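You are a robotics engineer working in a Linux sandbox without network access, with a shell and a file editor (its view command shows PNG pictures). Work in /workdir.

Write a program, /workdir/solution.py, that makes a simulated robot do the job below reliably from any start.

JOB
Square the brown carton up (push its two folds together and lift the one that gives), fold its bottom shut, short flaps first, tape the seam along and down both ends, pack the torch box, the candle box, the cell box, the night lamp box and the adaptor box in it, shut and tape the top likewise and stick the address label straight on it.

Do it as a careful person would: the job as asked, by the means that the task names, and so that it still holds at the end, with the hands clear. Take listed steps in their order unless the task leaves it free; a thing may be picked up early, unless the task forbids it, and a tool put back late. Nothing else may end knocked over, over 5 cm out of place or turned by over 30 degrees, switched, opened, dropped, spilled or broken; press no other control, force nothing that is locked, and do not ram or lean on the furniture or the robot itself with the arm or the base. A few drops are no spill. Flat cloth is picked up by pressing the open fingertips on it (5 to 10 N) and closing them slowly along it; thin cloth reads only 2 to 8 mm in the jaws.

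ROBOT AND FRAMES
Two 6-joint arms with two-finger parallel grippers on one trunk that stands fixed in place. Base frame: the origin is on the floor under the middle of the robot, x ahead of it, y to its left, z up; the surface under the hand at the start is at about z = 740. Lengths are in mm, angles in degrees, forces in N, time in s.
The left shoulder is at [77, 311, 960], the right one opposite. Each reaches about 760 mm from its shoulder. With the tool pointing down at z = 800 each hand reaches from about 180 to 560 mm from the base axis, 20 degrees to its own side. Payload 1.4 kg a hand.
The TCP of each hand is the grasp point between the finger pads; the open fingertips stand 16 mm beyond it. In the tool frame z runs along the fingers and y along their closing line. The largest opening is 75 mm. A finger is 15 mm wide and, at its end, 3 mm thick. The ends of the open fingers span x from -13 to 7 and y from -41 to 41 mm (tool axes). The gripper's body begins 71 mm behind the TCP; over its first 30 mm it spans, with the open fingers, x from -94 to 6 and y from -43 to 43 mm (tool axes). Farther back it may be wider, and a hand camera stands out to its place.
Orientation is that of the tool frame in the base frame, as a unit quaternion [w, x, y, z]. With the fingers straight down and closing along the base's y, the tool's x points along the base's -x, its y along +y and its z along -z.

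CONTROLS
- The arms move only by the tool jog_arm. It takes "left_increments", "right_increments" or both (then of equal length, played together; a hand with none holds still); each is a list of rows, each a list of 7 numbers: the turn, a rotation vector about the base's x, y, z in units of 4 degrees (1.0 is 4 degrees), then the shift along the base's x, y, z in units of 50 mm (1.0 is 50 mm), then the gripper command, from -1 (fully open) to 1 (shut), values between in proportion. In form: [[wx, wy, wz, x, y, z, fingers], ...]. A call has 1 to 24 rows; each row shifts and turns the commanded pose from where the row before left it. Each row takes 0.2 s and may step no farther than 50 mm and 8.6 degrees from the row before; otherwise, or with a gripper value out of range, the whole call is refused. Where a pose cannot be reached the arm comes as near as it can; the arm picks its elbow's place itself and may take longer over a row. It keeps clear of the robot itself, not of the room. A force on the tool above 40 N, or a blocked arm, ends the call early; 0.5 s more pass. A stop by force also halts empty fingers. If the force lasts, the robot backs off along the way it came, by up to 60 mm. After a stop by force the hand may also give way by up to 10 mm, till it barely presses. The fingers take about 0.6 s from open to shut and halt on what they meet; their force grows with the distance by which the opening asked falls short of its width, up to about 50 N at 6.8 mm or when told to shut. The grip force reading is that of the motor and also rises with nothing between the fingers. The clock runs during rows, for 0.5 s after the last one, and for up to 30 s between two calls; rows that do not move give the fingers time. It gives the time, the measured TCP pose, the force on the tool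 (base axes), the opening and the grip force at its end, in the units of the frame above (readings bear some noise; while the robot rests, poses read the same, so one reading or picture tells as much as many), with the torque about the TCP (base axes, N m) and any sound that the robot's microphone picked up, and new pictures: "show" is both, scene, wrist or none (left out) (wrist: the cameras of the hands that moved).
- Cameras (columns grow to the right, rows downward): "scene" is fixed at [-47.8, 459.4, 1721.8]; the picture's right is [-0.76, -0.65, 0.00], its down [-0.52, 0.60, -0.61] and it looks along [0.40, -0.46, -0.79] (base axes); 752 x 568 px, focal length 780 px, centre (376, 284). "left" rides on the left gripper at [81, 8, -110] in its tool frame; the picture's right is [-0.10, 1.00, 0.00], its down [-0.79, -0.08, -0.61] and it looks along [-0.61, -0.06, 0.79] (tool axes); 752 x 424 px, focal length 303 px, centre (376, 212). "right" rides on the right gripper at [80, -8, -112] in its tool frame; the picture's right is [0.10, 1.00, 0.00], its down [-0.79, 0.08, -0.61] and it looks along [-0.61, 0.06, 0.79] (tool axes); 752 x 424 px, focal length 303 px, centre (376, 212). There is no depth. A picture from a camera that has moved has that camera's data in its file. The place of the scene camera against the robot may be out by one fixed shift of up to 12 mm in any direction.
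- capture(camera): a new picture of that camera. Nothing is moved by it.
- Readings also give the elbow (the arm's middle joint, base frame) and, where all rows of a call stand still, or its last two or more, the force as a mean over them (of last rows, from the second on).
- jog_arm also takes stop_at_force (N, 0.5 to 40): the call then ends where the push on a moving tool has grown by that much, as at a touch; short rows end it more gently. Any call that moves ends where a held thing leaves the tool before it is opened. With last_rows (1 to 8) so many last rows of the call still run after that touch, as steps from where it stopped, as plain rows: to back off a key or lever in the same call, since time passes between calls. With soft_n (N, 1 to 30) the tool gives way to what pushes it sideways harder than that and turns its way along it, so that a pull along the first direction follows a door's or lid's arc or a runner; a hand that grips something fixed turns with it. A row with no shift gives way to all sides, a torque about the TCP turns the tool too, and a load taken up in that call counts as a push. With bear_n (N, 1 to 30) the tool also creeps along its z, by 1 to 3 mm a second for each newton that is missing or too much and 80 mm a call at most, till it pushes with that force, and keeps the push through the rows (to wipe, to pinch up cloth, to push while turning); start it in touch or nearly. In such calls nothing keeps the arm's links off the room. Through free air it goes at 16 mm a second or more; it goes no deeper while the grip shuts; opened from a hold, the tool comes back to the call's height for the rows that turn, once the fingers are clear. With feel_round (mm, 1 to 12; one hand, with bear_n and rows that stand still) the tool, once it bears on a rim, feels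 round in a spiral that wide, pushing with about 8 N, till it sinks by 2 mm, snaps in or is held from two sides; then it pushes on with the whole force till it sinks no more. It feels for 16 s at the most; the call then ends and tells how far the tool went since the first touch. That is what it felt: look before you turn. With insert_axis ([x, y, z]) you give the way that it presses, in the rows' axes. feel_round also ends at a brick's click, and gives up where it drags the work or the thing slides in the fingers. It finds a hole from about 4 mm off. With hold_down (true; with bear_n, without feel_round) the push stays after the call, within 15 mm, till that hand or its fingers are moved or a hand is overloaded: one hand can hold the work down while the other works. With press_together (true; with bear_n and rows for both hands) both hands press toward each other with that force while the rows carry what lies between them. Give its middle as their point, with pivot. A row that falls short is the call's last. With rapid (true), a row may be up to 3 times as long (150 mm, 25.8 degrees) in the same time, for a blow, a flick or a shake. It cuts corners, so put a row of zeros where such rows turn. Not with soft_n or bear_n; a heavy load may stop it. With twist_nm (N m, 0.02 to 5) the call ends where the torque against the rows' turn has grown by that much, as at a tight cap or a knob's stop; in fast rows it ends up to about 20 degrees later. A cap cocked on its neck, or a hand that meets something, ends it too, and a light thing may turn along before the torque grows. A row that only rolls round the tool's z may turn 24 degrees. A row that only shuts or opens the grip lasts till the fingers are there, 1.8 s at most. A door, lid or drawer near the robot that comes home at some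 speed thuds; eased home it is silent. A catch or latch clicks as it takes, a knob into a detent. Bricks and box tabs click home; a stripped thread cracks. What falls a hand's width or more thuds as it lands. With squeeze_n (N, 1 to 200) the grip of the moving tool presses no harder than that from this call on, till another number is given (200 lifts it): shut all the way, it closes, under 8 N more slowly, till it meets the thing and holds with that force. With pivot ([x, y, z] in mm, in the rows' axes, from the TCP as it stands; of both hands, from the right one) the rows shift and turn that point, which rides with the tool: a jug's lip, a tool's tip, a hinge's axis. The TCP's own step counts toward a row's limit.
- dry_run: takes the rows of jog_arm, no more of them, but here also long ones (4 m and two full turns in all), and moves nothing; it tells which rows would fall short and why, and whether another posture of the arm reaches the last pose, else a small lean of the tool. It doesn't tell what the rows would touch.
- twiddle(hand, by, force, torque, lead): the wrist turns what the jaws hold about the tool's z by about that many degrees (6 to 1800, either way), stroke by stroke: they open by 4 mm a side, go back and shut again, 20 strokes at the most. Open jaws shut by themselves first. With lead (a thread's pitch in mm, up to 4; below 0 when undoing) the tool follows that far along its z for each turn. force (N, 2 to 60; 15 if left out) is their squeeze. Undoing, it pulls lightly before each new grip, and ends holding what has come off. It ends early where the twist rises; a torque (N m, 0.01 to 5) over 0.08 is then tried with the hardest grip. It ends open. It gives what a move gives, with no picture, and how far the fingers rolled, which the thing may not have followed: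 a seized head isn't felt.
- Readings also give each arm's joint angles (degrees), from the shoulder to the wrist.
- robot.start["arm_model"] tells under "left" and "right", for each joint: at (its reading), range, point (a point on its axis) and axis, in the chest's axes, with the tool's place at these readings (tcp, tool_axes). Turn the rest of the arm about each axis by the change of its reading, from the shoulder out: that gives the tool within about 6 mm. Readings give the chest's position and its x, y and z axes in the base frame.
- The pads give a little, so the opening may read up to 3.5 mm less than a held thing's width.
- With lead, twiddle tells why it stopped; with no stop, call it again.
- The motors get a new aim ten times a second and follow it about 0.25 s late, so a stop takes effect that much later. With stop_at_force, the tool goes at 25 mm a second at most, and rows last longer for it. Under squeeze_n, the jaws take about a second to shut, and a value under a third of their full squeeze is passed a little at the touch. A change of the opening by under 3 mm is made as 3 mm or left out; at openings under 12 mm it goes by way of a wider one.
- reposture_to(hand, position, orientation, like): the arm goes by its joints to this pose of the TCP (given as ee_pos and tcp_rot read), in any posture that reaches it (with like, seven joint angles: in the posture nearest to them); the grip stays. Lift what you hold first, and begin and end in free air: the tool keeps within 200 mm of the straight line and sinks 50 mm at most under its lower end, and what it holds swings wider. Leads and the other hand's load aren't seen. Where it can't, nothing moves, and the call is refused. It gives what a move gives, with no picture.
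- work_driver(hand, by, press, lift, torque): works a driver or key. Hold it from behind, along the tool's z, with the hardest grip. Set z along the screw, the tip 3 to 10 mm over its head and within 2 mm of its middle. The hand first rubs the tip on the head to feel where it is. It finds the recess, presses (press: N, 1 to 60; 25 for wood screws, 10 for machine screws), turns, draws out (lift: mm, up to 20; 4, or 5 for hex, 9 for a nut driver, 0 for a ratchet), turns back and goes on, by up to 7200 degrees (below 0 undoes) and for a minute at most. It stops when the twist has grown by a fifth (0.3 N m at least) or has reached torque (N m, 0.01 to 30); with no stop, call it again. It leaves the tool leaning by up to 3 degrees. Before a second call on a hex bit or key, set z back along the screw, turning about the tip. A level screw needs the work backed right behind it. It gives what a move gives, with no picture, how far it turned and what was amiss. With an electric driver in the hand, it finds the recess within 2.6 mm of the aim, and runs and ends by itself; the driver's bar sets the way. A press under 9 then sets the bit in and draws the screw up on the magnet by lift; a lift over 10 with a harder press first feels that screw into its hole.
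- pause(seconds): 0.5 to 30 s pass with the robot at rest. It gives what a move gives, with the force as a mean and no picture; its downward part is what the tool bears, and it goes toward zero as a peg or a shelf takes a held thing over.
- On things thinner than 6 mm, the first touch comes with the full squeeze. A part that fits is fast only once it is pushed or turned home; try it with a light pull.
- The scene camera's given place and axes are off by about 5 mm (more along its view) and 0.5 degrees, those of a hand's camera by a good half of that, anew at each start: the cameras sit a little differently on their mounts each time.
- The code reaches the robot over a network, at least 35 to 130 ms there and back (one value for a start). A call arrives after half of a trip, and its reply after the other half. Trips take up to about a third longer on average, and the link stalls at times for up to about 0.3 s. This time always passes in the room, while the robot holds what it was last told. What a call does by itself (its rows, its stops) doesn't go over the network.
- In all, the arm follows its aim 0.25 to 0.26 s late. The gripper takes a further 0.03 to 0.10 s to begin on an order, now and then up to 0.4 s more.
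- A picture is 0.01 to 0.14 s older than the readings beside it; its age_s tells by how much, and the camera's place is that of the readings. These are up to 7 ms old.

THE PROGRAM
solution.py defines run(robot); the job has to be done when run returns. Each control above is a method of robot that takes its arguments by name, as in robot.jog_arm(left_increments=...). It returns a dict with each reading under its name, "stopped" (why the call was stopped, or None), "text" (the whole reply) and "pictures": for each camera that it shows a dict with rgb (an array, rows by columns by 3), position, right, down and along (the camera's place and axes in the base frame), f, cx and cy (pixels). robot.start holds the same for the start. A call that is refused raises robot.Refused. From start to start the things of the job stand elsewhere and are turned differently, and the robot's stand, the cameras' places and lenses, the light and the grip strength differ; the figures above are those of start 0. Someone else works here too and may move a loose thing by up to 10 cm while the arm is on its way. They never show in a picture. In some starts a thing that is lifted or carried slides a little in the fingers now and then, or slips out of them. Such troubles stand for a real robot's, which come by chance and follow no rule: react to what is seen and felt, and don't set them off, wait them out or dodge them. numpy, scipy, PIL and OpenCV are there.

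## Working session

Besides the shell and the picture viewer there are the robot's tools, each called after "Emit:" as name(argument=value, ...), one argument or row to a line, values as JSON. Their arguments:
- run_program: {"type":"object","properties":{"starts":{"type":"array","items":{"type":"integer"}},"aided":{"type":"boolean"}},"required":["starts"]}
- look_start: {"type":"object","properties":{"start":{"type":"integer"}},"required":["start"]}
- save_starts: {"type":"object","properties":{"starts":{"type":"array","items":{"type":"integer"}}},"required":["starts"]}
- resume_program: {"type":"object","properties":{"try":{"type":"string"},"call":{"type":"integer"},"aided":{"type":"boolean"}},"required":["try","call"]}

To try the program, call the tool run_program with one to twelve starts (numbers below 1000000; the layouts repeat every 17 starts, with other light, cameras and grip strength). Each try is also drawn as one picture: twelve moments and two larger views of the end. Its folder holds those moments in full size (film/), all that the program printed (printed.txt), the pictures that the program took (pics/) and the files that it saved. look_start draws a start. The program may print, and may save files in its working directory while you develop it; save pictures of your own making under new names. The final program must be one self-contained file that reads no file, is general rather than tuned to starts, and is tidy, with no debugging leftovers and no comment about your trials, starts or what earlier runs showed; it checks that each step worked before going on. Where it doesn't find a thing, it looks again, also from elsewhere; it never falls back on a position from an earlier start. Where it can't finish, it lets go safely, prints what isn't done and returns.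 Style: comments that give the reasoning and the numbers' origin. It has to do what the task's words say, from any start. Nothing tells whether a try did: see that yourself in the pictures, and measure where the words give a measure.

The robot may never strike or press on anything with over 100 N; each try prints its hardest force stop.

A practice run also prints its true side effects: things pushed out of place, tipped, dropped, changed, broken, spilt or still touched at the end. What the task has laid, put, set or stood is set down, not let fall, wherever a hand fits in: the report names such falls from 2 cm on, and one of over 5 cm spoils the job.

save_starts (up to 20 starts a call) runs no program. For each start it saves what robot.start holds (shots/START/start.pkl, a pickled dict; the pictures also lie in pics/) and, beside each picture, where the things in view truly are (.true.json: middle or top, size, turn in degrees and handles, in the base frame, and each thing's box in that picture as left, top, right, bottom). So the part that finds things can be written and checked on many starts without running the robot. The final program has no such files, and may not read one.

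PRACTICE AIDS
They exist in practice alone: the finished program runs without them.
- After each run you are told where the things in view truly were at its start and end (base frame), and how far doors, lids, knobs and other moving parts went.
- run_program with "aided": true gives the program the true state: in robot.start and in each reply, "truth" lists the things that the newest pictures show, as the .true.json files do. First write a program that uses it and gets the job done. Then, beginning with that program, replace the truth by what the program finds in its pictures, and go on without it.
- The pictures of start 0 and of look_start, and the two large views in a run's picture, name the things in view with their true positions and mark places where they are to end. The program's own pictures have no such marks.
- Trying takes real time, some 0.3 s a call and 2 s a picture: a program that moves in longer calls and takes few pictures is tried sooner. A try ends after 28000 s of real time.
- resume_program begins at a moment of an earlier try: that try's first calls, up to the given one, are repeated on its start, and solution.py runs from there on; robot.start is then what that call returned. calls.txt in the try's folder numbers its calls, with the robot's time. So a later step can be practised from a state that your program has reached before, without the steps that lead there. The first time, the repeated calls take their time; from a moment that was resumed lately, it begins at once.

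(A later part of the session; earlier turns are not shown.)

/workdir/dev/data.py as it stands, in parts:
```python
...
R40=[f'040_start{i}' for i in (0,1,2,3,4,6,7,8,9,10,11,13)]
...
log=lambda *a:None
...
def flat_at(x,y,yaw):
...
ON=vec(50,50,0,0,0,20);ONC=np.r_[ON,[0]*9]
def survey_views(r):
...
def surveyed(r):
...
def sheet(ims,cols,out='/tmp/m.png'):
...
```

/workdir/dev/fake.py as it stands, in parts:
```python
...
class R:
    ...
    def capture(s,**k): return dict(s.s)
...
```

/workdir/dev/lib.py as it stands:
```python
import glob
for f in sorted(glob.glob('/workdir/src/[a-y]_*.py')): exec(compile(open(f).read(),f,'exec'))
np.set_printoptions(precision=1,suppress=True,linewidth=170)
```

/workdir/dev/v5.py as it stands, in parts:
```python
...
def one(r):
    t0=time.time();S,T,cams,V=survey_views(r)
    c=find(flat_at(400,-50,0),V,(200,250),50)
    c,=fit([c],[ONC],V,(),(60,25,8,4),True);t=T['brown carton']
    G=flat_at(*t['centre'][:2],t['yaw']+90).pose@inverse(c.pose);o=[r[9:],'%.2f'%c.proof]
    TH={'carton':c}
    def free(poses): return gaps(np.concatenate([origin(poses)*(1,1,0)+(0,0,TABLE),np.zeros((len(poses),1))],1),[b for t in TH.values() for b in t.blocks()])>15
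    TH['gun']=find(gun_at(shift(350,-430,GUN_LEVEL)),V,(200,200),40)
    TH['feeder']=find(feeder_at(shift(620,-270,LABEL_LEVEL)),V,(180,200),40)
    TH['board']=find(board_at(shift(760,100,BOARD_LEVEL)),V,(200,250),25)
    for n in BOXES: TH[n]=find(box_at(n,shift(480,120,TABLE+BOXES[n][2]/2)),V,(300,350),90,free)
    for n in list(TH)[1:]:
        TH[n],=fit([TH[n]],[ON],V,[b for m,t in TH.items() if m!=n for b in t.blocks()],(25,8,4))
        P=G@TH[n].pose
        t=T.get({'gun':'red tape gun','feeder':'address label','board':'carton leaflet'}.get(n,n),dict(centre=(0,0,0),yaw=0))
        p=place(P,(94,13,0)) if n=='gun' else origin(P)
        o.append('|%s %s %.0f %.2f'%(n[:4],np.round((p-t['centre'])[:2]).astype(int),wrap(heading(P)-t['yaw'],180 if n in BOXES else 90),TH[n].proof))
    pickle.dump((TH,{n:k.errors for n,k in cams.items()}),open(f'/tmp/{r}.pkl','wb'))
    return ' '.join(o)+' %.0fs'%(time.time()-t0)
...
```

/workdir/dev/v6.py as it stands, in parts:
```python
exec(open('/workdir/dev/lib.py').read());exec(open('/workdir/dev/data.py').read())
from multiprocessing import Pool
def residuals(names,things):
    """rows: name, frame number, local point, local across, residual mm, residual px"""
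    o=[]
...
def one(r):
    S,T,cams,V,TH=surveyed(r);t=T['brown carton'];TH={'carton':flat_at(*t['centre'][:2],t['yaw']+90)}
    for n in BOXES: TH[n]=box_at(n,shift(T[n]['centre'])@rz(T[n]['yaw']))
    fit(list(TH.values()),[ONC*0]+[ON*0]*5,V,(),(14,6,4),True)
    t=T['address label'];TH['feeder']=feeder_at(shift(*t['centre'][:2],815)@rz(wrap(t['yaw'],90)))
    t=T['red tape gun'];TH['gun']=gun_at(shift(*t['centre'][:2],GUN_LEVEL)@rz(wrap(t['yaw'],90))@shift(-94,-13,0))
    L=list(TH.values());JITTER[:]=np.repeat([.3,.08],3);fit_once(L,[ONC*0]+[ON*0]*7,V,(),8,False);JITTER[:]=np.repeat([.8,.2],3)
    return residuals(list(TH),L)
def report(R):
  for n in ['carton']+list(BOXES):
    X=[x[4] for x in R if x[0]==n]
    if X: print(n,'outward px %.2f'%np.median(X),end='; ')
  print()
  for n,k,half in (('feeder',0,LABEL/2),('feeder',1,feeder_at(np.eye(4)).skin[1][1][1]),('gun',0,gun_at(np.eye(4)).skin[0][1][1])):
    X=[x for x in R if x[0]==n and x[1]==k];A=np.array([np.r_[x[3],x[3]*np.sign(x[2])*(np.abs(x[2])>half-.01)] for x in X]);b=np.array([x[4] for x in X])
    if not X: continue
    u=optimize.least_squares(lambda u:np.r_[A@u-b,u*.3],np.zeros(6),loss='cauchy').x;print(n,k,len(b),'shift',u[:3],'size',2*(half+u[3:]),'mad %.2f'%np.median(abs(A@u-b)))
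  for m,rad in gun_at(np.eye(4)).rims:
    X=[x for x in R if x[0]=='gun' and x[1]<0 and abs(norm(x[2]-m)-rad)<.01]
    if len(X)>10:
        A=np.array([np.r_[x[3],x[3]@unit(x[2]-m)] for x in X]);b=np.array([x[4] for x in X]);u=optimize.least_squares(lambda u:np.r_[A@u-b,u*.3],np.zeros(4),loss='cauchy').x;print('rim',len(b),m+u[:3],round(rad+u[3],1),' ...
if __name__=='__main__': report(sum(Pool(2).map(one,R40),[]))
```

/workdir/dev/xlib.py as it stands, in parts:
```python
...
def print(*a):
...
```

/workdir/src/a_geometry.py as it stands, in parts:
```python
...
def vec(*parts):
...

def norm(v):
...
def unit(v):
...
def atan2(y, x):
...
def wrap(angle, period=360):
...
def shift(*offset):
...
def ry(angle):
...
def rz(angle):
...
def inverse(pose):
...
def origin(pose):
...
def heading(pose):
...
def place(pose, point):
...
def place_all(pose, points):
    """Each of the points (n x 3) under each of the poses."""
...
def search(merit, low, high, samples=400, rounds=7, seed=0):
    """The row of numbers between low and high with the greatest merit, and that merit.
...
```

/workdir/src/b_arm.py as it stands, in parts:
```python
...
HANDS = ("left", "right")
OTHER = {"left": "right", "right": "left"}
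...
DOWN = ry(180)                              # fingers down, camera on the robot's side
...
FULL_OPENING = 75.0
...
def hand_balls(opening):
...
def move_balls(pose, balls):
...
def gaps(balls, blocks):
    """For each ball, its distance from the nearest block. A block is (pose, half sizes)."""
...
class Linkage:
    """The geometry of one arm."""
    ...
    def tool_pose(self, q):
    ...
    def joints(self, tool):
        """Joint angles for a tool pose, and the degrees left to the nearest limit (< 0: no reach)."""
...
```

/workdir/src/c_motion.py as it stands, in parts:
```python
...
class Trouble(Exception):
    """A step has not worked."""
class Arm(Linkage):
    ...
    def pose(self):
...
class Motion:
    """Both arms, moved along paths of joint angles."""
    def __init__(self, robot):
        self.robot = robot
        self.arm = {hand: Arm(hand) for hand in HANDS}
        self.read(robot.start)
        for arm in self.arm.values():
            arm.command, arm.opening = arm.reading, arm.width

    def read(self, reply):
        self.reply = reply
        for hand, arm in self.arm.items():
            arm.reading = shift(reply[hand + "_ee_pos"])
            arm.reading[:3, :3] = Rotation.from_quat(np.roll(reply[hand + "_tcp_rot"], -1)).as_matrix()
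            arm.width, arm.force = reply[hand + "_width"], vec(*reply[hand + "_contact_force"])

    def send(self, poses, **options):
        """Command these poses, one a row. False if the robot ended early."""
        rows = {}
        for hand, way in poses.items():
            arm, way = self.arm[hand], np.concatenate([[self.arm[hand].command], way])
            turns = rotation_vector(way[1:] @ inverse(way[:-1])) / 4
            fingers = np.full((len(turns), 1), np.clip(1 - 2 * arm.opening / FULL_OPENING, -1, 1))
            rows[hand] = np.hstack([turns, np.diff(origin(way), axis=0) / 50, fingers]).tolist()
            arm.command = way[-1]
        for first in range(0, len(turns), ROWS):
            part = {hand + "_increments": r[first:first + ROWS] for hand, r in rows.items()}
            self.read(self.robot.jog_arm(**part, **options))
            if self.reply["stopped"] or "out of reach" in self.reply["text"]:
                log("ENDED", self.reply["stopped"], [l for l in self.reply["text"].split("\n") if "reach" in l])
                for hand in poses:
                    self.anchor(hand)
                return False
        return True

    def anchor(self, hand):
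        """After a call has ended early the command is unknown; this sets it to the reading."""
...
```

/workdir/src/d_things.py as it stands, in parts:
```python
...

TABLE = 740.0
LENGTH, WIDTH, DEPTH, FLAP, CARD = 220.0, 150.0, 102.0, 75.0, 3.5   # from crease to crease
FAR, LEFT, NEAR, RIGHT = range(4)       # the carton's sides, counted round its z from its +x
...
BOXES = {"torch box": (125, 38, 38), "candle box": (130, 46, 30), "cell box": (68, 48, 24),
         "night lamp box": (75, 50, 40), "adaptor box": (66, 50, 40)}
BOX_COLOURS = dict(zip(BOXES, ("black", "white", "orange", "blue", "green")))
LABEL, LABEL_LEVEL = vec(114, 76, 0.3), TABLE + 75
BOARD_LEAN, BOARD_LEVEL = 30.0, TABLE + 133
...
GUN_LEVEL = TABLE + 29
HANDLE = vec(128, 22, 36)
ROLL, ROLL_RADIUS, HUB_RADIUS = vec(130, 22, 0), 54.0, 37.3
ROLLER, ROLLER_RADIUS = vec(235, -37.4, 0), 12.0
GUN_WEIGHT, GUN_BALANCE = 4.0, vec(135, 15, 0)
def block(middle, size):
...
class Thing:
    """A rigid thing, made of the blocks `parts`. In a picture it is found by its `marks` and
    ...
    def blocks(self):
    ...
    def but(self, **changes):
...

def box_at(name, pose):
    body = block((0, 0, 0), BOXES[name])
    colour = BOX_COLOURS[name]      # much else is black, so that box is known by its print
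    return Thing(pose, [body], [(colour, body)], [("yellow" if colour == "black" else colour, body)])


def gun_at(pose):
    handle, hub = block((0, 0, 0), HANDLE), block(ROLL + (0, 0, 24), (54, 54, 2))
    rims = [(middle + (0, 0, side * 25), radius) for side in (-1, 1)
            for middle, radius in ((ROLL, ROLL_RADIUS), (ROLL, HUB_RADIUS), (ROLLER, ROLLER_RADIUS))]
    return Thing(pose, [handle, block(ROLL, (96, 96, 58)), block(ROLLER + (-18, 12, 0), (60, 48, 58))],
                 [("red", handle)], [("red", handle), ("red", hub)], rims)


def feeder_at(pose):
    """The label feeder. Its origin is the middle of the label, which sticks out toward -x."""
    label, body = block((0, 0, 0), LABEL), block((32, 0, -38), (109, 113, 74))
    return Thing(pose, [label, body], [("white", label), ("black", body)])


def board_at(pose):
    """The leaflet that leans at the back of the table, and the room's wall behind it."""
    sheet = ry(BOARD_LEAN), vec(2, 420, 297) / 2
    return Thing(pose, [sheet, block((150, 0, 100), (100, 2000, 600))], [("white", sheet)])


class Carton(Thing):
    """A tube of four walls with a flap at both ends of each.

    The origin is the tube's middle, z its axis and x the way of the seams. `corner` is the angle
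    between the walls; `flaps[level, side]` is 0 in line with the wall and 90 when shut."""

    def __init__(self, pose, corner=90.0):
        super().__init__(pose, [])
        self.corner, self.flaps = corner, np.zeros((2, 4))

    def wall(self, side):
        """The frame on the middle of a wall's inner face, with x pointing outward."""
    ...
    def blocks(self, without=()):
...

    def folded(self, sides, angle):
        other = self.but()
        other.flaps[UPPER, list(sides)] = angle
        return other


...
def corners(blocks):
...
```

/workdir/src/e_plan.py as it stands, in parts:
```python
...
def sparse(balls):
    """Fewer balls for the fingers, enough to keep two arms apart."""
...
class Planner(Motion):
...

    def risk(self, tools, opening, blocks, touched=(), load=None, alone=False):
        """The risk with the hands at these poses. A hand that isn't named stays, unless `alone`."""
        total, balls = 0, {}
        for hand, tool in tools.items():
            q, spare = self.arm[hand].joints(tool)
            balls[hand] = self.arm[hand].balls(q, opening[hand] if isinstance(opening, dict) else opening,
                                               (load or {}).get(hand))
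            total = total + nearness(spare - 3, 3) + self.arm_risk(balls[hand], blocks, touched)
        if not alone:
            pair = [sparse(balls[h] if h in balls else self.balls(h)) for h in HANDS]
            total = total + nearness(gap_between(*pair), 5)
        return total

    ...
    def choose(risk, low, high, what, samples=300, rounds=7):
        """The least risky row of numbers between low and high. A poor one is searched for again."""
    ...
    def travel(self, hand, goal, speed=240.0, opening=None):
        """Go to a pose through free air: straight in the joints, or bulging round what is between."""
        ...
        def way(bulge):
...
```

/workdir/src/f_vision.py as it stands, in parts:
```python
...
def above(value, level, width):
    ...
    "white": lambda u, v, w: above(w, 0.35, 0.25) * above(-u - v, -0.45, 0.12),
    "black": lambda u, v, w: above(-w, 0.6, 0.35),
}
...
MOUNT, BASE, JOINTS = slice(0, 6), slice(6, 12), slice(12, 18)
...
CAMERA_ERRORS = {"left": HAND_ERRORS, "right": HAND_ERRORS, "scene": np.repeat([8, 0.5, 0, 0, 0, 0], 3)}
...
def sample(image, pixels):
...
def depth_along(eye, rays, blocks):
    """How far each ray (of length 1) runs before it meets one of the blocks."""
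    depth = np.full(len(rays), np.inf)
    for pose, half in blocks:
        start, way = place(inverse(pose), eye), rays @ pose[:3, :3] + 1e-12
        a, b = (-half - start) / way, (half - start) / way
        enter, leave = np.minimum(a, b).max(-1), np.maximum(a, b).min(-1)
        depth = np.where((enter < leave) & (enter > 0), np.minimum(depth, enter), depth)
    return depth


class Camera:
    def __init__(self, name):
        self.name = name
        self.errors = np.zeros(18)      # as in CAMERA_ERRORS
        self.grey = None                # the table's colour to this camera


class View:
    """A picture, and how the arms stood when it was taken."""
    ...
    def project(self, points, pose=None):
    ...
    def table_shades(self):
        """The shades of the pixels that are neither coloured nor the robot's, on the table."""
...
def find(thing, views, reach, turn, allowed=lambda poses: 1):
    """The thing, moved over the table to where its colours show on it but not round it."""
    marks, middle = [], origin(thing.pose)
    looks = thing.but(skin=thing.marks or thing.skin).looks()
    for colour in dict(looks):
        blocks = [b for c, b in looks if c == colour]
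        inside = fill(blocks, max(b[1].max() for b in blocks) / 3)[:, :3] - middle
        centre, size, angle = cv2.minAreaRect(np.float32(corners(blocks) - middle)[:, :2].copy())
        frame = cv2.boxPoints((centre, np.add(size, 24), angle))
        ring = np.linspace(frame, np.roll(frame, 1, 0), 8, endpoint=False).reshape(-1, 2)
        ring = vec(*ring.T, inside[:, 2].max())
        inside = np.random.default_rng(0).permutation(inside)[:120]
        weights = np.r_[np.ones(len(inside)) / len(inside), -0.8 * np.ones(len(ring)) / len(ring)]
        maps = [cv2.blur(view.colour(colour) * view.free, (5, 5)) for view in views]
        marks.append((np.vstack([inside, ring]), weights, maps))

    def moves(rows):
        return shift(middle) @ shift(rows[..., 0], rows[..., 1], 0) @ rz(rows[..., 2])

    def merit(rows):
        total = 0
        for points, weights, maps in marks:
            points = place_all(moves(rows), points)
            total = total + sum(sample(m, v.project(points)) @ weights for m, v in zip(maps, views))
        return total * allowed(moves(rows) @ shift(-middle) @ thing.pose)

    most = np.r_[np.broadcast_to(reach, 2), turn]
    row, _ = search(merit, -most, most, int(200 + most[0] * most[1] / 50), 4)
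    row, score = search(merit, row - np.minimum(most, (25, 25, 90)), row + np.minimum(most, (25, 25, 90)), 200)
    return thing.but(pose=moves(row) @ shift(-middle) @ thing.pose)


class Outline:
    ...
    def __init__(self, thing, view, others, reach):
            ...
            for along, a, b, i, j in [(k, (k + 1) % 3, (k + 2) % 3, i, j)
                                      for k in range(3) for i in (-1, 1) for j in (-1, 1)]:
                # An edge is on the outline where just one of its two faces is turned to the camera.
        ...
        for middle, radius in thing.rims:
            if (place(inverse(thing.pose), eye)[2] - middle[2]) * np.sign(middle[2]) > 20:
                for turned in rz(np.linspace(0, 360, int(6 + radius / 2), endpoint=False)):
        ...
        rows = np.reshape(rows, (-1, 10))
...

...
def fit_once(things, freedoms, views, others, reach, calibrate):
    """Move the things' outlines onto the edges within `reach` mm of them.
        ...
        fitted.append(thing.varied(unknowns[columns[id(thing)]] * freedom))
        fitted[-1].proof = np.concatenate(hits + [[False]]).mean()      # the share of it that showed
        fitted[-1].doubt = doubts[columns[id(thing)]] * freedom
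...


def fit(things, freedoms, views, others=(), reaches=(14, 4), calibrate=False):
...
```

View /tmp/m.png

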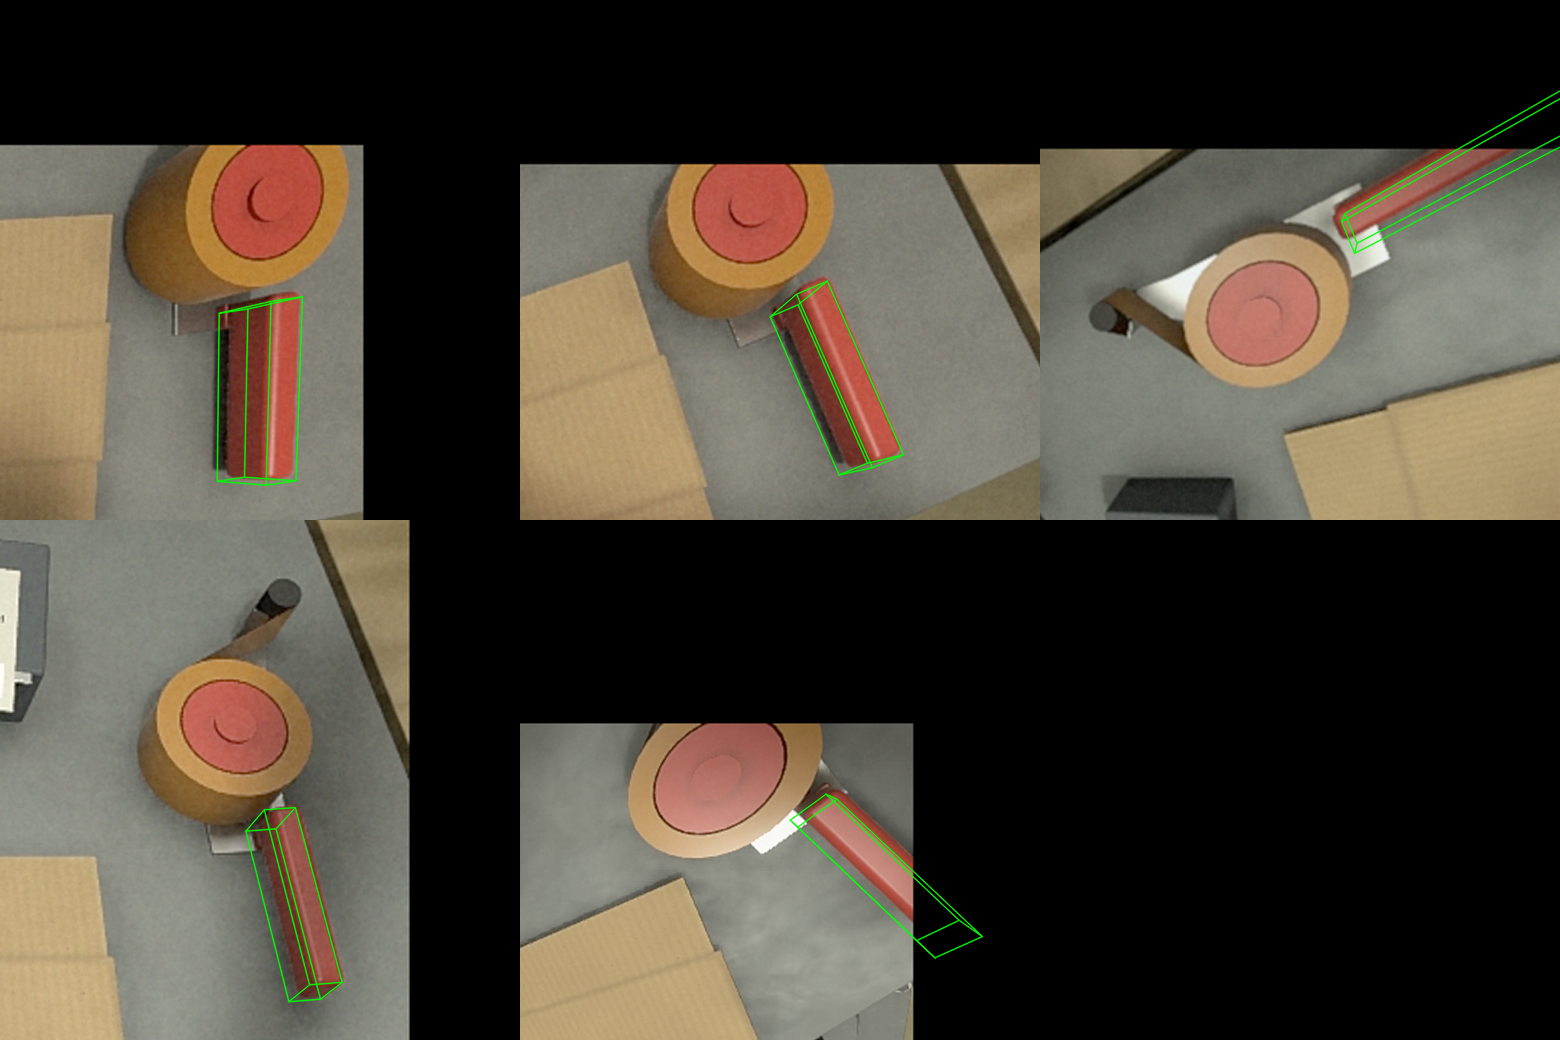

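```bash
cd /workdir; cat > dev/v7.py <<'EOF'
exec(open('/workdir/dev/v6.py').read().split("def one")[0]);exec("def report"+open('/workdir/dev/v6.py').read().split("def report")[1].split("if __name")[0])
def one(r):
    S,T,cams,V,TH=surveyed(r);t=T['brown carton'];TH={'carton':flat_at(*t['centre'][:2],t['yaw']+90)}
    for n in BOXES: TH[n]=box_at(n,shift(T[n]['centre'])@rz(T[n]['yaw']))
    fit(list(TH.values()),[ONC*0]+[ON*0]*5,V,(),(14,6,4),True)
    t=T['red tape gun'];H=shift(t['handles'][0])@rz(wrap(t['yaw'],90));g,=fit([gun_at(H)],[ON],V,(),(14,6,4))
    print(r[9:],t['yaw'],place(inverse(H),t['centre']),'fit',origin(inverse(H)@g.pose),'%.1f'%heading(inverse(H)@g.pose),'%.2f'%g.proof)
    fit_once([g],[ON*0],V,(),8,False)
    return residuals(['gun'],[g])
R=sum(Pool(2).map(one,R40),[]);report(R)
X=[x for x in R if x[1]==0]
for sy in (-1,1):
  for sz in (-1,1):
    Y=np.array([(x[2][0],x[4]/norm(x[3])) for x in X if abs(x[2][1]-sy*HANDLE[1]/2)<.01 and abs(x[2][2]-sz*HANDLE[2]/2)<.01])
    if len(Y)>20: print(sy,sz,len(Y),[round(np.median(Y[(Y[:,0]>a)&(Y[:,0]<a+43),1]),1) for a in (-64,-21,21)])
EOF
export OMP_NUM_THREADS=1 OPENBLAS_NUM_THREADS=1; timeout 250 python dev/v7.py
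```

```text
2 6.0 [93.3 17.3  0. ] fit [ 4.1 -0.8  0. ] 1.5 0.90
3 12.0 [93.8 17.9  0. ] fit [ 0.3 -5.8  0. ] 4.5 0.83
4 -1.0 [93.7 17.6  0. ] fit [1.6 1.5 0. ] 0.5 0.93
6 -6.0 [92.8 16.8  0. ] fit [0.1 3.2 0. ] 0.2 0.89
9 2.0 [93.7 17.7  0. ] fit [0.9 1.8 0. ] 0.9 0.91
10 -2.0 [93.5 17.3  0. ] fit [ 4.9 -1.4  0. ] 2.0 0.92
0 -3.0 [93.2 16.9  0. ] fit [0.7 3.8 0. ] -0.5 0.91
1 5.0 [92.9 18.   0. ] fit [ 0.4 -5.4  0. ] 4.4 0.85
7 5.0 [92.8 17.   0. ] fit [ 2.8 -2.3  0. ] 1.7 0.95
8 -11.0 [93.3 18.1  0. ] fit [0.9 0.8 0. ] 0.9 0.89
11 2.0 [93.6 16.7  0. ] fit [ 3.3 -0.1  0. ] 0.7 0.93
13 -9.0 [93.4 17.8  0. ] fit [ 3.6 -0.6  0. ] 1.7 0.93

gun 0 3429 shift [ 1.9 -0.9 -0.1] size [128.5  20.3  35.1] mad 0.61
rim 3092 [128.9  22.5  25.6] 54.1 mad 0.36
rim 2269 [129.   22.5  25.5] 37.1 mad 0.51
rim 882 [233.3 -38.2  25.6] 12.1 mad 0.55
-1 -1 46 [np.float64(-1.1), np.float64(-0.6), np.float64(0.4)]
-1 1 683 [np.float64(-0.4), np.float64(-0.3), np.float64(-0.2)]
1 -1 957 [np.float64(-1.7), np.float64(-1.9), np.float64(-1.2)]
1 1 99 [np.float64(-1.3), np.float64(-1.7), np.float64(-2.9)]
```

```bash
cd /workdir; sed -i 's/vec(130, 22, 0), 54.0/vec(129.5, 26.2, 0), 54.0/; s/vec(235, -37.4, 0), 12.0/vec(234.6, -33, 0), 12.0/; s/^HANDLE = vec(128, 22, 36)/HANDLE = vec(127, 20, 34)/; s/handle, hub = block((0, 0, 0), HANDLE)/handle, hub = block((4, 0, 0), HANDLE)/' src/d_things.py; sed -i 's/(94,13,0)/(93.3,17.5,0)/; s/(-94,-13,0)/(-93.3,-17.5,0)/' dev/v5.py dev/v6.py; export OMP_NUM_THREADS=1 OPENBLAS_NUM_THREADS=1; timeout 250 python dev/v7.py | sed 's/np.float64//g'
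```

```text
2 6.0 [93.3 17.3  0. ] fit [ 2.8 -0.5  0. ] 0.1 0.96
3 12.0 [93.8 17.9  0. ] fit [-1.4 -1.4  0. ] 0.8 0.97
4 -1.0 [93.7 17.6  0. ] fit [-0.2  0.4  0. ] -0.0 0.97
6 -6.0 [92.8 16.8  0. ] fit [-1.4 -0.6  0. ] 0.2 0.99
9 2.0 [93.7 17.7  0. ] fit [0.1 0.5 0. ] 0.1 0.97
10 -2.0 [93.5 17.3  0. ] fit [ 1.7 -0.7  0. ] 0.5 0.97
0 -3.0 [93.2 16.9  0. ] fit [-0.9  1.6  0. ] -0.8 0.96
1 5.0 [92.9 18.   0. ] fit [-1.2 -0.8  0. ] 0.5 0.97
7 5.0 [92.8 17.   0. ] fit [ 1.  -2.4  0. ] 0.2 0.98
8 -11.0 [93.3 18.1  0. ] fit [-0.9 -0.6  0. ] 0.3 0.98
11 2.0 [93.6 16.7  0. ] fit [ 0.3 -0.9  0. ] 0.3 0.96
13 -9.0 [93.4 17.8  0. ] fit [ 1.  -0.6  0. ] 0.3 0.98

gun 0 3501 shift [ 0.5 -0.2  0.3] size [128.2  19.3  30.8] mad 0.36
rim 3103 [129.2  26.4  25.1] 54.0 mad 0.23
rim 2279 [129.2  26.3  25.1] 37.0 mad 0.36
rim 920 [233.9 -33.3  25.4] 12.2 mad 0.38
-1 -1 50 [(-0.8), (-0.7), (0.4)]
-1 1 750 [(-0.9), (-1.1), (-1.2)]
1 -1 981 [(-1.9), (-1.9), (-1.1)]
1 1 121 [(-0.6), (-0.6), (-0.8)]
```

```bash
cd /workdir; sed -i 's/vec(129.5, 26.2, 0), 54.0, 37.3/vec(129.3, 26.3, 0), 54.0, 37.0/; s/vec(234.6, -33, 0), 12.0/vec(234.2, -33.2, 0), 12.0/; s/^HANDLE = vec(127, 20, 34)/HANDLE = vec(128, 19.5, 31)/' src/d_things.py
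cat > dev/v4.py <<'EOF'
exec(open('/workdir/dev/lib.py').read());exec(open('/workdir/dev/data.py').read())
import warnings;warnings.simplefilter('ignore')
A=[];k=4.
for r in R40:
    S,T,cams,V,TH=surveyed(r)
    Y,X_=np.meshgrid(np.arange(800,-800,-k),np.arange(1050,50,-k));P=vec(X_,Y,TABLE);st=[]
    for v in V:
        p=v.project(P);im=sample(v.rgb,p)*np.exp(np.log(110)-v.camera.grey[2]);im[sample(v.free,p)<.99]=np.nan;st.append(im)
    im=np.uint8(np.clip(np.nan_to_num(np.nanmedian(st,0)),0,255))[...,::-1].copy()
    for n,t in TH.items():
        for b in t.blocks()[:1 if n=='board' else 99]:
            c=corners([b]);cv2.polylines(im,[cv2.convexHull(np.int32(vec((800-c[:,1])/k,(1050-c[:,0])/k)))],True,(0,255,0)) if n!='carton' else 0
    cv2.putText(im,r[9:],(3,14),0,.5,(0,0,255));A.append(im)
sheet(A,4)
EOF
timeout 250 python dev/v4.py
```

```text
(no output)
```

View /tmp/m.png

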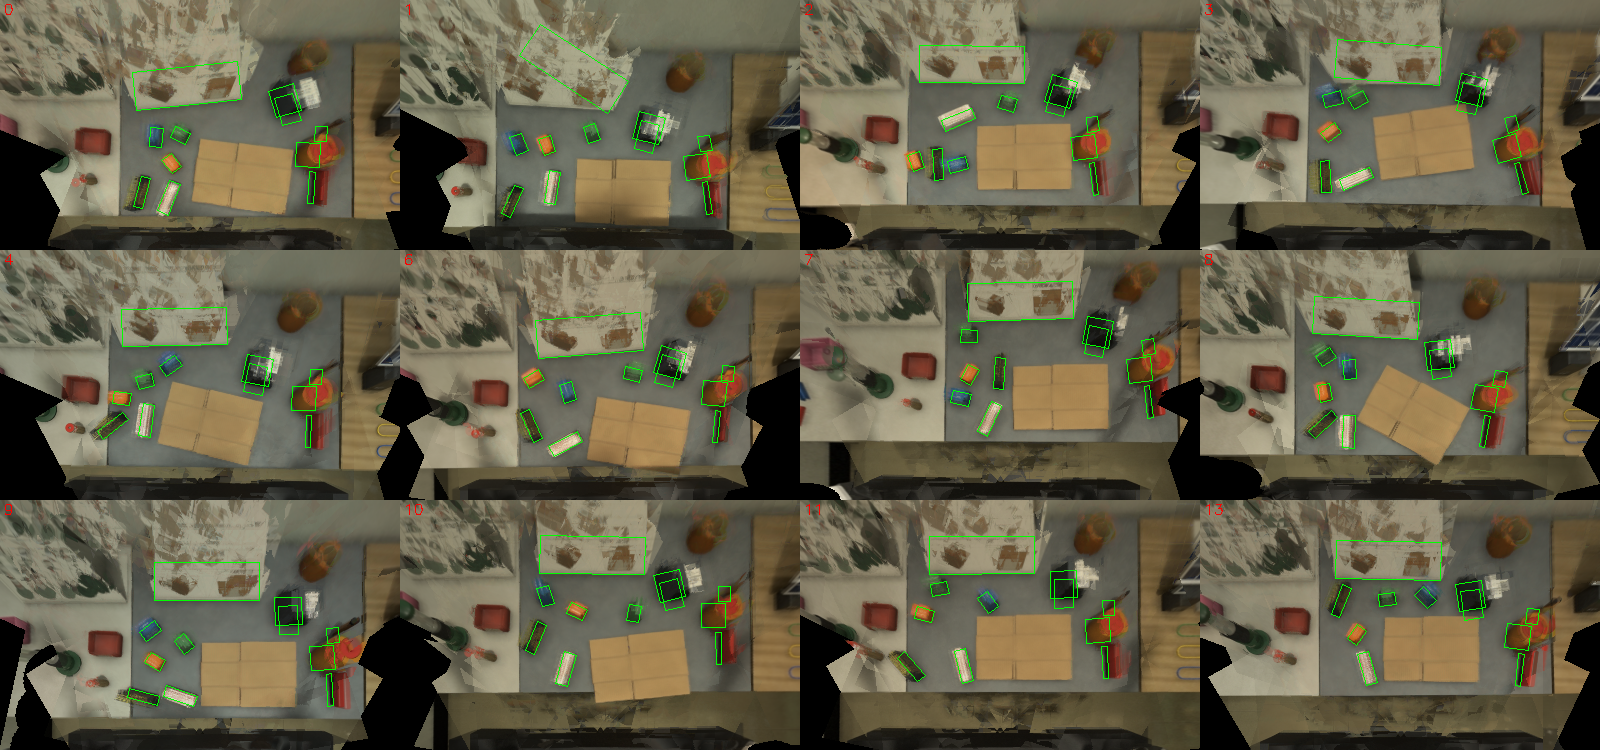

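```bash
cd /workdir; python - <<'EOF'
p='src/d_things.py';s=open(p).read()
s=s.replace('TABLE = 740.0\n','TABLE, TABLE_SIZE = 740.0, vec(700, 930, 1)\n')
a=s.index('def box_at(');b=s.index('def feeder_at(')
s=s[:a]+'''def box_at(name, pose, size=None):
    body = block((0, 0, 0), BOXES[name] if size is None else size)
    colour = BOX_COLOURS[name]      # much else is black, so that box is known by its print
    return Thing(pose, [body], [(colour, body)], [("yellow" if colour == "black" else colour, body)])


def gun_at(pose):
    handle, hub = block((4, 0, 0), HANDLE), block(ROLL + (0, 0, 24), (52, 52, 2))
    roll = [(shift(ROLL) @ rz(angle), vec(47, 27, 28)) for angle in (0, 60, 120)]
    rims = [(middle + (0, 0, 25), radius)
            for middle, radius in ((ROLL, ROLL_RADIUS), (ROLL, HUB_RADIUS), (ROLLER, ROLLER_RADIUS))]
    return Thing(pose, [handle, block(ROLLER + (-18, 10, 0), (60, 44, 56))] + roll,
                 [("red", handle)], [("red", handle), ("red", hub)], rims)


'''+s[b:]
a=s.index('def board_at(');b=s.index('class Carton(')
s=s[:a]+'''def board_at(pose):
    """The leaflet that leans at the back of the table."""
    sheet = ry(BOARD_LEAN), vec(2, 420, 297) / 2
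    return Thing(pose, [sheet], [("white", sheet)])


def table_at(pose):
    """The table's top. Its parts are the spaces to keep out of: the strip at its back where spares
    are kept, the wall behind it, and what stands on the benches to its left and right."""
    return Thing(pose, [block((260, 0, 30), (180, 930, 60)), block((400, 0, 300), (100, 2000, 600)),
                        block((0, 700, 35), (700, 400, 70)), block((0, 840, 100), (700, 400, 200)),
                        block((230, 700, 130), (240, 440, 260)), block((50, -740, 125), (600, 400, 250))],
                 [("grey", block((0, 0, 0), TABLE_SIZE))])


'''+s[b:]
s=s.replace('''    def folded(self, sides, angle):''','''    def bed(self):
        """When it lies on a long wall: the frame on the table under that wall's middle, with the
        upper flaps toward -x and the far wall toward -y."""
        return self.wall(RIGHT) @ shift(CARD, 0, 0) @ ry(-90) @ rz(180)

    def lying(self, bed, corner):
        other = self.but(pose=np.eye(4), corner=corner)
        return other.but(pose=bed @ inverse(other.bed()))

    def folded(self, sides, angle):''')
open(p,'w').write(s)

p='src/f_vision.py';s=open(p).read()
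s=s.replace('''    "black": lambda''','''    "grey": lambda u, v, w: above(-np.abs(u + v), -0.15, 0.05) * above(-np.abs(w), -0.45, 0.15),
    "black": lambda''')
s=s.replace('''        ring = vec(*ring.T, inside[:, 2].max())
''','''        beside = np.argmax(inside[:, 2] - 3 * norm(ring[:, None] - inside[:, :2]), 1)
        ring = vec(*ring.T, inside[beside, 2])      # as high as the thing is next to it
''')
s=s.replace('''    depth = np.full(len(rays), np.inf)''','''    depth = np.full(rays.shape[:-1], np.inf)''')
s=s.replace('''if (place(inverse(thing.pose), eye)[2] - middle[2]) * np.sign(middle[2]) > 20:''','''if place(inverse(thing.pose), eye)[2] > middle[2] + 20:''')
s=s.replace('''np.concatenate(hits + [[False]]).mean()      # the share of it that showed''','''np.concatenate(hits + [[False] * 5]).mean()  # the share of it that showed''')
s=s.replace("row, score = search(","row, _ = search(")
open(p,'w').write(s)

p='src/c_motion.py';s=open(p).read()
s=s.replace('''        for arm in self.arm.values():
            arm.command, arm.opening = arm.reading, arm.width
''','''        for hand, arm in self.arm.items():
            arm.opening = arm.width
            self.anchor(hand)
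''')
s=s.replace('''        self.robot = robot
        self.arm =''','''        self.robot, self.heard = robot, ""
        self.arm =''').replace('''        self.reply = reply
        for hand''','''        self.reply = reply
        self.heard += "".join(line for line in reply["text"].splitlines() if "heard" in line)
        for hand''')
s=s.replace('''"""Command these poses, one a row. False if the robot ended early."""''','''"""Command these poses, one a row. False if the robot would not go all the way."""''')
a=s.index('            if self.reply["stopped"] or');b=s.index('        return True')
s=s[:a]+'''            stopped = self.reply["stopped"]
            if stopped or "out of reach" in self.reply["text"]:
                for hand in poses:
                    self.anchor(hand)
                if stopped:
                    raise Trouble(str(stopped))
                return False
'''+s[b:]
open(p,'w').write(s)
EOF
cat > src/g_watch.py <<'EOF'
# ---------------------------------------------------------------------------------------------
# Keeping track of things. All are found once; each is measured again just before it is touched.
# ---------------------------------------------------------------------------------------------

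# Joint angles from which a hand sees the table. Each joint varies widely, so its error shows.
SURVEY = ((-10, 0, 75, 75, 100, -65), (10, 15, 60, 70, 85, -95), (60, -15, 120, 65, 130, -90),
          (65, 15, 85, 70, 120, -100), (65, 0, 100, 70, 145, 0), (45, 10, 70, 75, 80, 75),
          (65, 20, 75, 55, 105, 105), (0, 20, 95, 45, 30, 100), (-20, -5, 105, 55, 25, 90))
REST = (-15, -10, 90, 70, 90, 0)        # high up and to the side
# Until the table has been seen, the arms keep above all that could stand on it or beside it.
UNSEEN = [block((500, 0, 790), (700, 1600, 120)), block((760, 0, 880), (400, 1600, 280)),
          block((500, 720, 830), (700, 400, 200)), block((500, -780, 850), (700, 400, 300))]
SLIDES = vec(50, 50, 0, 0, 0, 20)       # how a thing on the table may differ from what is expected
PROVEN = 0.62                           # a wrongly placed outline meets edges along half of it at most


def carton_freedom(corner=6.0, flaps=6.0, tilt=0.7):
    return np.r_[50, 50, 2 * tilt, tilt, tilt, 20, corner, np.broadcast_to(flaps, 4), [4 * tilt] * 4]


FLAT = carton_freedom(0, 0, 0)


class Watcher(Planner):
    """A planner that learns from pictures where the things are."""

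    def __init__(self, robot):
        super().__init__(robot)
        self.cameras = {name: Camera(name) for name in CAMERA_ERRORS}

    def view(self, name):
        view = View(self.cameras[name], self.robot.capture(camera=name)["pictures"][name], self.arm)
        self.cameras[name].mount = view.mount
        return view

    def rest(self, *hands):
        for hand in hands:
            if np.abs(self.arm[hand].q - REST).max() > 5:
                self.travel(hand, self.arm[hand].tool_pose(REST))

    def table_margin(self, points):
        """How far all of the points lie inside the table's edges."""
        local = place_all(inverse(self.things["table"].pose), points)
        return (TABLE_SIZE / 2 - np.abs(local))[..., :2].min((-1, -2))

    def tour(self):
        self.things = {"unseen": Thing(np.eye(4), UNSEEN)}
        self.rest(*HANDS)
        views = []
        for hand in HANDS:
            for q in SURVEY:
                self.travel(hand, self.arm[hand].tool_pose(q), opening=0)
                views.append(self.view(hand))
            self.rest(hand)
        return views + [self.view("scene")]

    def calibrate(self, names, views, reaches):
        """Measure these things together with the errors of the arms and cameras."""
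        things = fit([self.things[name] for name in names], [FLAT] + [SLIDES] * (len(names) - 1),
                     views, self.blocks("table", *names), reaches, calibrate=True)
        self.things.update(zip(names, things))
        for hand, arm in self.arm.items():
            errors = self.cameras[hand].errors
            arm.base, arm.offset = Linkage(hand, errors[BASE]).base, errors[JOINTS]

    def survey(self):
        """Find everything. The flat carton, large and of known size, serves as a calibration chart."""
        views = self.tour()
        for camera in self.cameras.values():
            camera.grey = np.median(np.vstack([v.table_shades() for v in views if v.camera is camera]), 0)
        flat = Carton(np.eye(4)).lying(shift(400, 0, TABLE), 2.0)
        self.things = {"carton": find(flat, views, (220, 300), 60)}
        self.calibrate(["carton"], views, (60, 25, 8, 4))
        self.things["table"] = self.locate("table", [table_at(shift(570, 0, TABLE))], views, SLIDES, 220, 15)
        table = self.things["table"].pose @ shift(0, 0, -TABLE)
        wanted = {"gun": gun_at(table @ shift(0, 0, GUN_LEVEL)),
                  "feeder": feeder_at(table @ shift(0, 0, LABEL_LEVEL)),
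                  "board": board_at(table @ shift(0, 0, BOARD_LEVEL))}
        wanted.update({name: box_at(name, table @ shift(0, 0, TABLE + size[2] / 2))
                       for name, size in BOXES.items()})
        for name, thing in wanted.items():
            self.things[name] = self.locate(name, [thing], views, SLIDES, TABLE_SIZE[:2] / 2,
                                            90 if name in BOXES else 45)
        self.calibrate(["carton"] + [name for name in ("gun", "feeder", *BOXES)
                                     if self.things[name].proof > PROVEN], views, (6, 4))
        missing = [name for name, thing in self.things.items() if thing.proof < 0.5]
        if missing:
            raise Trouble("not found: " + ", ".join(missing))

    def locate(self, name, guesses, views, freedom, reach, turn):
        """The best fitting of the guesses, taken as they are or moved to where their colour shows."""
        others, found, tried = self.blocks(name, "table"), [], []

        def untried(poses):
            return gaps(vec(*origin(poses).T, 0), others + tried) > 10

        if np.max(reach) < 200:
            found = [fit([guess], [freedom], views, others, (20, 7, 4))[0] for guess in guesses]
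        for enough in (0.85, 0.75, PROVEN, PROVEN):
            if max([thing.proof for thing in found], default=0) < enough:
                rough = [find(guess, views, reach, turn, untried) for guess in guesses]
                tried += [block(origin(thing.pose), (30, 30, 30)) for thing in rough]
                found += [fit([thing], [freedom], views, others, (30, 10, 4))[0] for thing in rough]
        return max(found, key=lambda thing: thing.proof)

    def in_sight(self, hand, tools, opening, points, blocks):
        """The share of the points that the hand's camera would see from each of the tool poses."""
        mount = self.cameras[hand].mount
        eyes = origin(tools @ mount)[..., None, :]
        rays, distances = unit(points - eyes), norm(points - eyes)
        local = rays @ (tools @ mount)[..., :3, :3]
        seen = (np.abs(local[..., :2]) < local[..., 2:] * (1.1, 0.62)).all(-1)    # the picture's edges
        seen &= depth_along(eyes, rays, blocks) > distances
        other = sparse(self.balls(OTHER[hand])) + (0, 0, 0, 15)
        for balls in (move_balls(tools, hand_balls(opening)[:-7] + (0, 0, 0, 4)), other):
            centres = balls[..., :3] - eyes
            along = rays @ np.swapaxes(centres, -1, -2)
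            aside = (norm(centres) ** 2 - balls[..., 3] ** 2)[..., None, :] - along**2
            seen &= ~((aside < 0) & (along > 0) & (along < distances[..., None])).any(-1)
        return seen.mean(-1)

    def face(self, hand, points, hiding, distance, elsewhere=False):
        """Take a hand to where its camera sees the points, from about that far."""
        arm, blocks, middle = self.arm[hand], self.blocks(), points.mean(0)
        mount = self.cameras[hand].mount
        bearing, eye = atan2(*(middle - origin(arm.base))[1::-1]), origin(arm.pose @ mount)

        def tools(rows):
            swing, lean, roll, across, down, far = np.moveaxis(rows, -1, 0)
            target = place(mount, unit(vec(across, down, 1)) * far[..., None] * distance)
            return shift(middle) @ rz(bearing + swing) @ ry(-lean) @ DOWN @ rz(roll) @ shift(-target)

        def risk(rows):
            poses = tools(rows)
            cost = (1 - self.in_sight(hand, poses, FULL_OPENING, points, hiding)) ** 2
            cost += 0.3 * (rows[:, 5] - 1) ** 2 + 0.03 * norm(arm.joints(poses)[0] - arm.q) / 60
            cost += elsewhere * np.exp(-norm(origin(poses @ mount) - eye) / 80)
            return 0.3 * cost + self.risk({hand: poses}, FULL_OPENING, blocks, margin=15)

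        row = self.choose(risk, (-70, -10, -100, -0.6, -0.5, 0.7), (70, 70, 100, 0.6, 0.1, 1.4), "look", 200, 4)
        self.travel(hand, tools(row), opening=FULL_OPENING)

    def glance(self, name, cameras, freedom=SLIDES, guesses=(), reach=130, turn=45):
        """Measure a thing from where the cameras are now. False if it doesn't show well enough."""
        views = [self.view(camera) for camera in cameras]
        thing = self.locate(name, [self.things[name], *guesses], views, freedom, reach, turn)
        good = thing.proof > PROVEN and thing.doubt[:2].max() < 3
        if good:
            self.things[name] = thing
        return good

    def look(self, name, hands, freedom=SLIDES, guesses=()):
        """Go and measure a thing. If it isn't where it should be, look from elsewhere and wider."""
        thing, hiding = self.things[name], self.blocks(name, "table")
        points = np.random.default_rng(0).permutation(corners(thing.blocks()))[:24]
        distance = 150 + 0.6 * norm(np.ptp(points, axis=0))
        for again in range(4):
            for hand in hands:
                self.face(hand, points, hiding, distance + 50 * again, elsewhere=again > 0)
            if self.glance(name, (*hands, "scene"), freedom, guesses, 130 + 60 * again**2, 45 + 45 * again):
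                return self.things[name]
        raise Trouble("the %s can't be found" % name)


EOF
python - <<'EOF'
p='/workdir/src/e_plan.py';s=open(p).read()
s=s.replace("load=None, alone=False):","load=None, alone=False, margin=0):").replace('''(load or {}).get(hand))
''','''(load or {}).get(hand)) + (0, 0, 0, margin)
''')
open(p,'w').write(s)
p='/workdir/src/f_vision.py';s=open(p).read()
s=s.replace('''        self.grey = None                # the table's colour to this camera
''','''        self.grey = None                # the table's colour to this camera
        self.mount = None               # its pose on its hand
''')
open(p,'w').write(s)
EOF
cat >> dev/data.py <<'EOF'
Motion_anchor=Motion.anchor
class FR:
    class Refused(Exception): pass
    def __init__(s,last): s.start=dict(last,text='')
    def reposture_to(s,**k): return s.start
EOF
cat > dev/v5.py <<'EOF'
exec(open('/workdir/dev/lib.py').read());exec(open('/workdir/dev/data.py').read())
from multiprocessing import Pool
def one(r):
    t0=time.time();S,T,cams,V=survey_views(r);w=Watcher(FR(S[0]['last']));w.cameras=cams;w.tour=lambda:V;o=[r[9:]]
    try: w.survey()
    except Trouble as e: o.append(str(e))
    TH=w.things;t=T['brown carton'];G=flat_at(*t['centre'][:2],t['yaw']+90).pose@inverse(TH['carton'].pose)
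    for n in list(TH)[1:]:
        P=G@TH[n].pose;t=T.get({'gun':'red tape gun','feeder':'address label'}.get(n,n),dict(centre=(0,0,0),yaw=0))
        p=place(P,(93.3,17.5,0)) if n=='gun' else origin(P);e=(p-t['centre'])[:2]
        o.append('|%s %s %.0f %.2f'%(n[:3],np.round(e).astype(int) if norm(e)>4 else '',wrap(heading(P)-t['yaw'],180 if n in BOXES else 90),TH[n].proof))
    pickle.dump((TH,{n:k.errors for n,k in cams.items()}),open(f'/tmp/{r}.pkl','wb'))
    return ' '.join(o)+' %.0fs'%(time.time()-t0)
print('\n'.join(Pool(2).map(one,R40)))
EOF
export OMP_NUM_THREADS=1 OPENBLAS_NUM_THREADS=1; timeout 400 python dev/v5.py 2>&1 | tail -14
```

```text
0 not found: table |tab [418  17] -2 0.24 |gun  -1 0.99 |fee [-4 -3] -1 0.90 |boa [706  49] 6 0.93 |tor  -1 0.90 |can  -0 0.80 |cel  0 0.94 |nig  -1 0.93 |ada  -0 0.93 17s
1 |tab [486 -45] -1 0.62 |gun  0 0.97 |fee  1 0.84 |boa [689 158] -3 0.87 |tor  0 0.86 |can  -0 0.88 |cel  0 0.94 |nig  0 0.92 |ada  -1 0.93 23s
2 not found: table |tab [484  96] 1 0.26 |gun  0 0.97 |fee  1 0.92 |boa [792 115] 0 0.97 |tor  0 0.93 |can  1 0.76 |cel  0 0.95 |nig  0 0.90 |ada  0 0.91 29s
3 not found: table |tab [490 103] -1 0.23 |gun [-10  19] -37 0.57 |fee  1 0.87 |boa [781  51] -0 0.95 |tor  -0 0.91 |can  -0 0.83 |cel  -1 0.97 |nig  -0 0.92 |ada  0 0.92 18s
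4 |tab [473 -93] 0 0.50 |gun  -0 0.98 |fee  0 0.87 |boa [740 110] 2 0.94 |tor  -1 0.97 |can  -0 0.92 |cel  -0 0.96 |nig  -0 0.97 |ada  -1 0.96 18s
6 not found: table, gun, board |tab [538 179] -0 0.36 |gun [ -5 814] 26 0.34 |fee  -0 0.82 |boa [716 -60] 4 0.50 |tor  -0 0.95 |can  -1 0.82 |cel [4 1] -1 0.96 |nig  -0 0.96 |ada  -1 0.94 20s
7 not found: table, gun, feeder, board |tab [590 157] -8 0.25 |gun [  0 830] 39 0.40 |fee [-347  654] 12 0.32 |boa [357 257] 0 0.46 |tor  0 0.97 |can  -0 0.87 |cel  -0 0.93 |nig  0 0.97 |ada  -0 0.95 24s
8 |tab [583 -43] -0 0.71 |gun  0 0.98 |fee  -1 0.88 |boa [780 136] -4 0.95 |tor  -1 0.94 |can  -0 0.88 |cel  -0 0.94 |nig  -1 0.97 |ada  -0 0.94 18s
9 not found: table |tab [532 -94] 0 0.41 |gun  0 0.98 |fee  0 0.91 |boa [726 -26] 0 0.95 |tor  0 0.87 |can  -0 0.83 |cel  -0 0.94 |nig  -0 0.96 |ada  0 0.95 14s
10 not found: table, gun |tab [541 197] -14 0.20 |gun [-37 816] 12 0.32 |fee  1 0.91 |boa [827  31] -0 0.95 |tor  0 0.95 |can  0 0.83 |cel  0 0.95 |nig  0 0.90 |ada  1 0.94 14s
11 |tab [634  45] -0 0.55 |gun  1 0.97 |fee  1 0.89 |boa [829  67] 0 0.94 |tor  -0 0.95 |can  0 0.87 |cel  -0 0.95 |nig  -0 0.90 |ada  1 0.95 12s
13 not found: board |tab [634  -8] 1 0.52 |gun  1 0.98 |fee  1 0.94 |boa [356 280] 1 0.48 |tor  -0 0.94 |can  1 0.88 |cel  1 0.94 |nig  -0 0.94 |ada  -0 0.94 12s
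```

```bash
cd /workdir; cat > dev/v4.py <<'EOF'
exec(open('/workdir/dev/lib.py').read());exec(open('/workdir/dev/data.py').read())
import warnings;warnings.simplefilter('ignore')
A=[];k=8.
for r in R40[::2]:
    S,T,cams,V,TH=surveyed(r)
    Y,X_=np.meshgrid(np.arange(800,-800,-k),np.arange(1100,50,-k));P=vec(X_,Y,TABLE);st=[]
    for v in V:
        p=v.project(P);im=np.dstack([sample(v.shades,p)-v.camera.grey,sample(v.colour('grey'),p)]);im[sample(v.free,p)<.99]=np.nan;st.append(im)
    m=np.nan_to_num(np.nanmedian(st,0));A.append(np.vstack([np.uint8(np.clip(a,0,255)) for a in (128+800*m[...,0],128+600*m[...,1],128+150*m[...,2],255*m[...,3])]))
cv2.imwrite('/tmp/m.png',np.hstack(A))
EOF
timeout 250 python dev/v4.py
```

```text
(no output)
```

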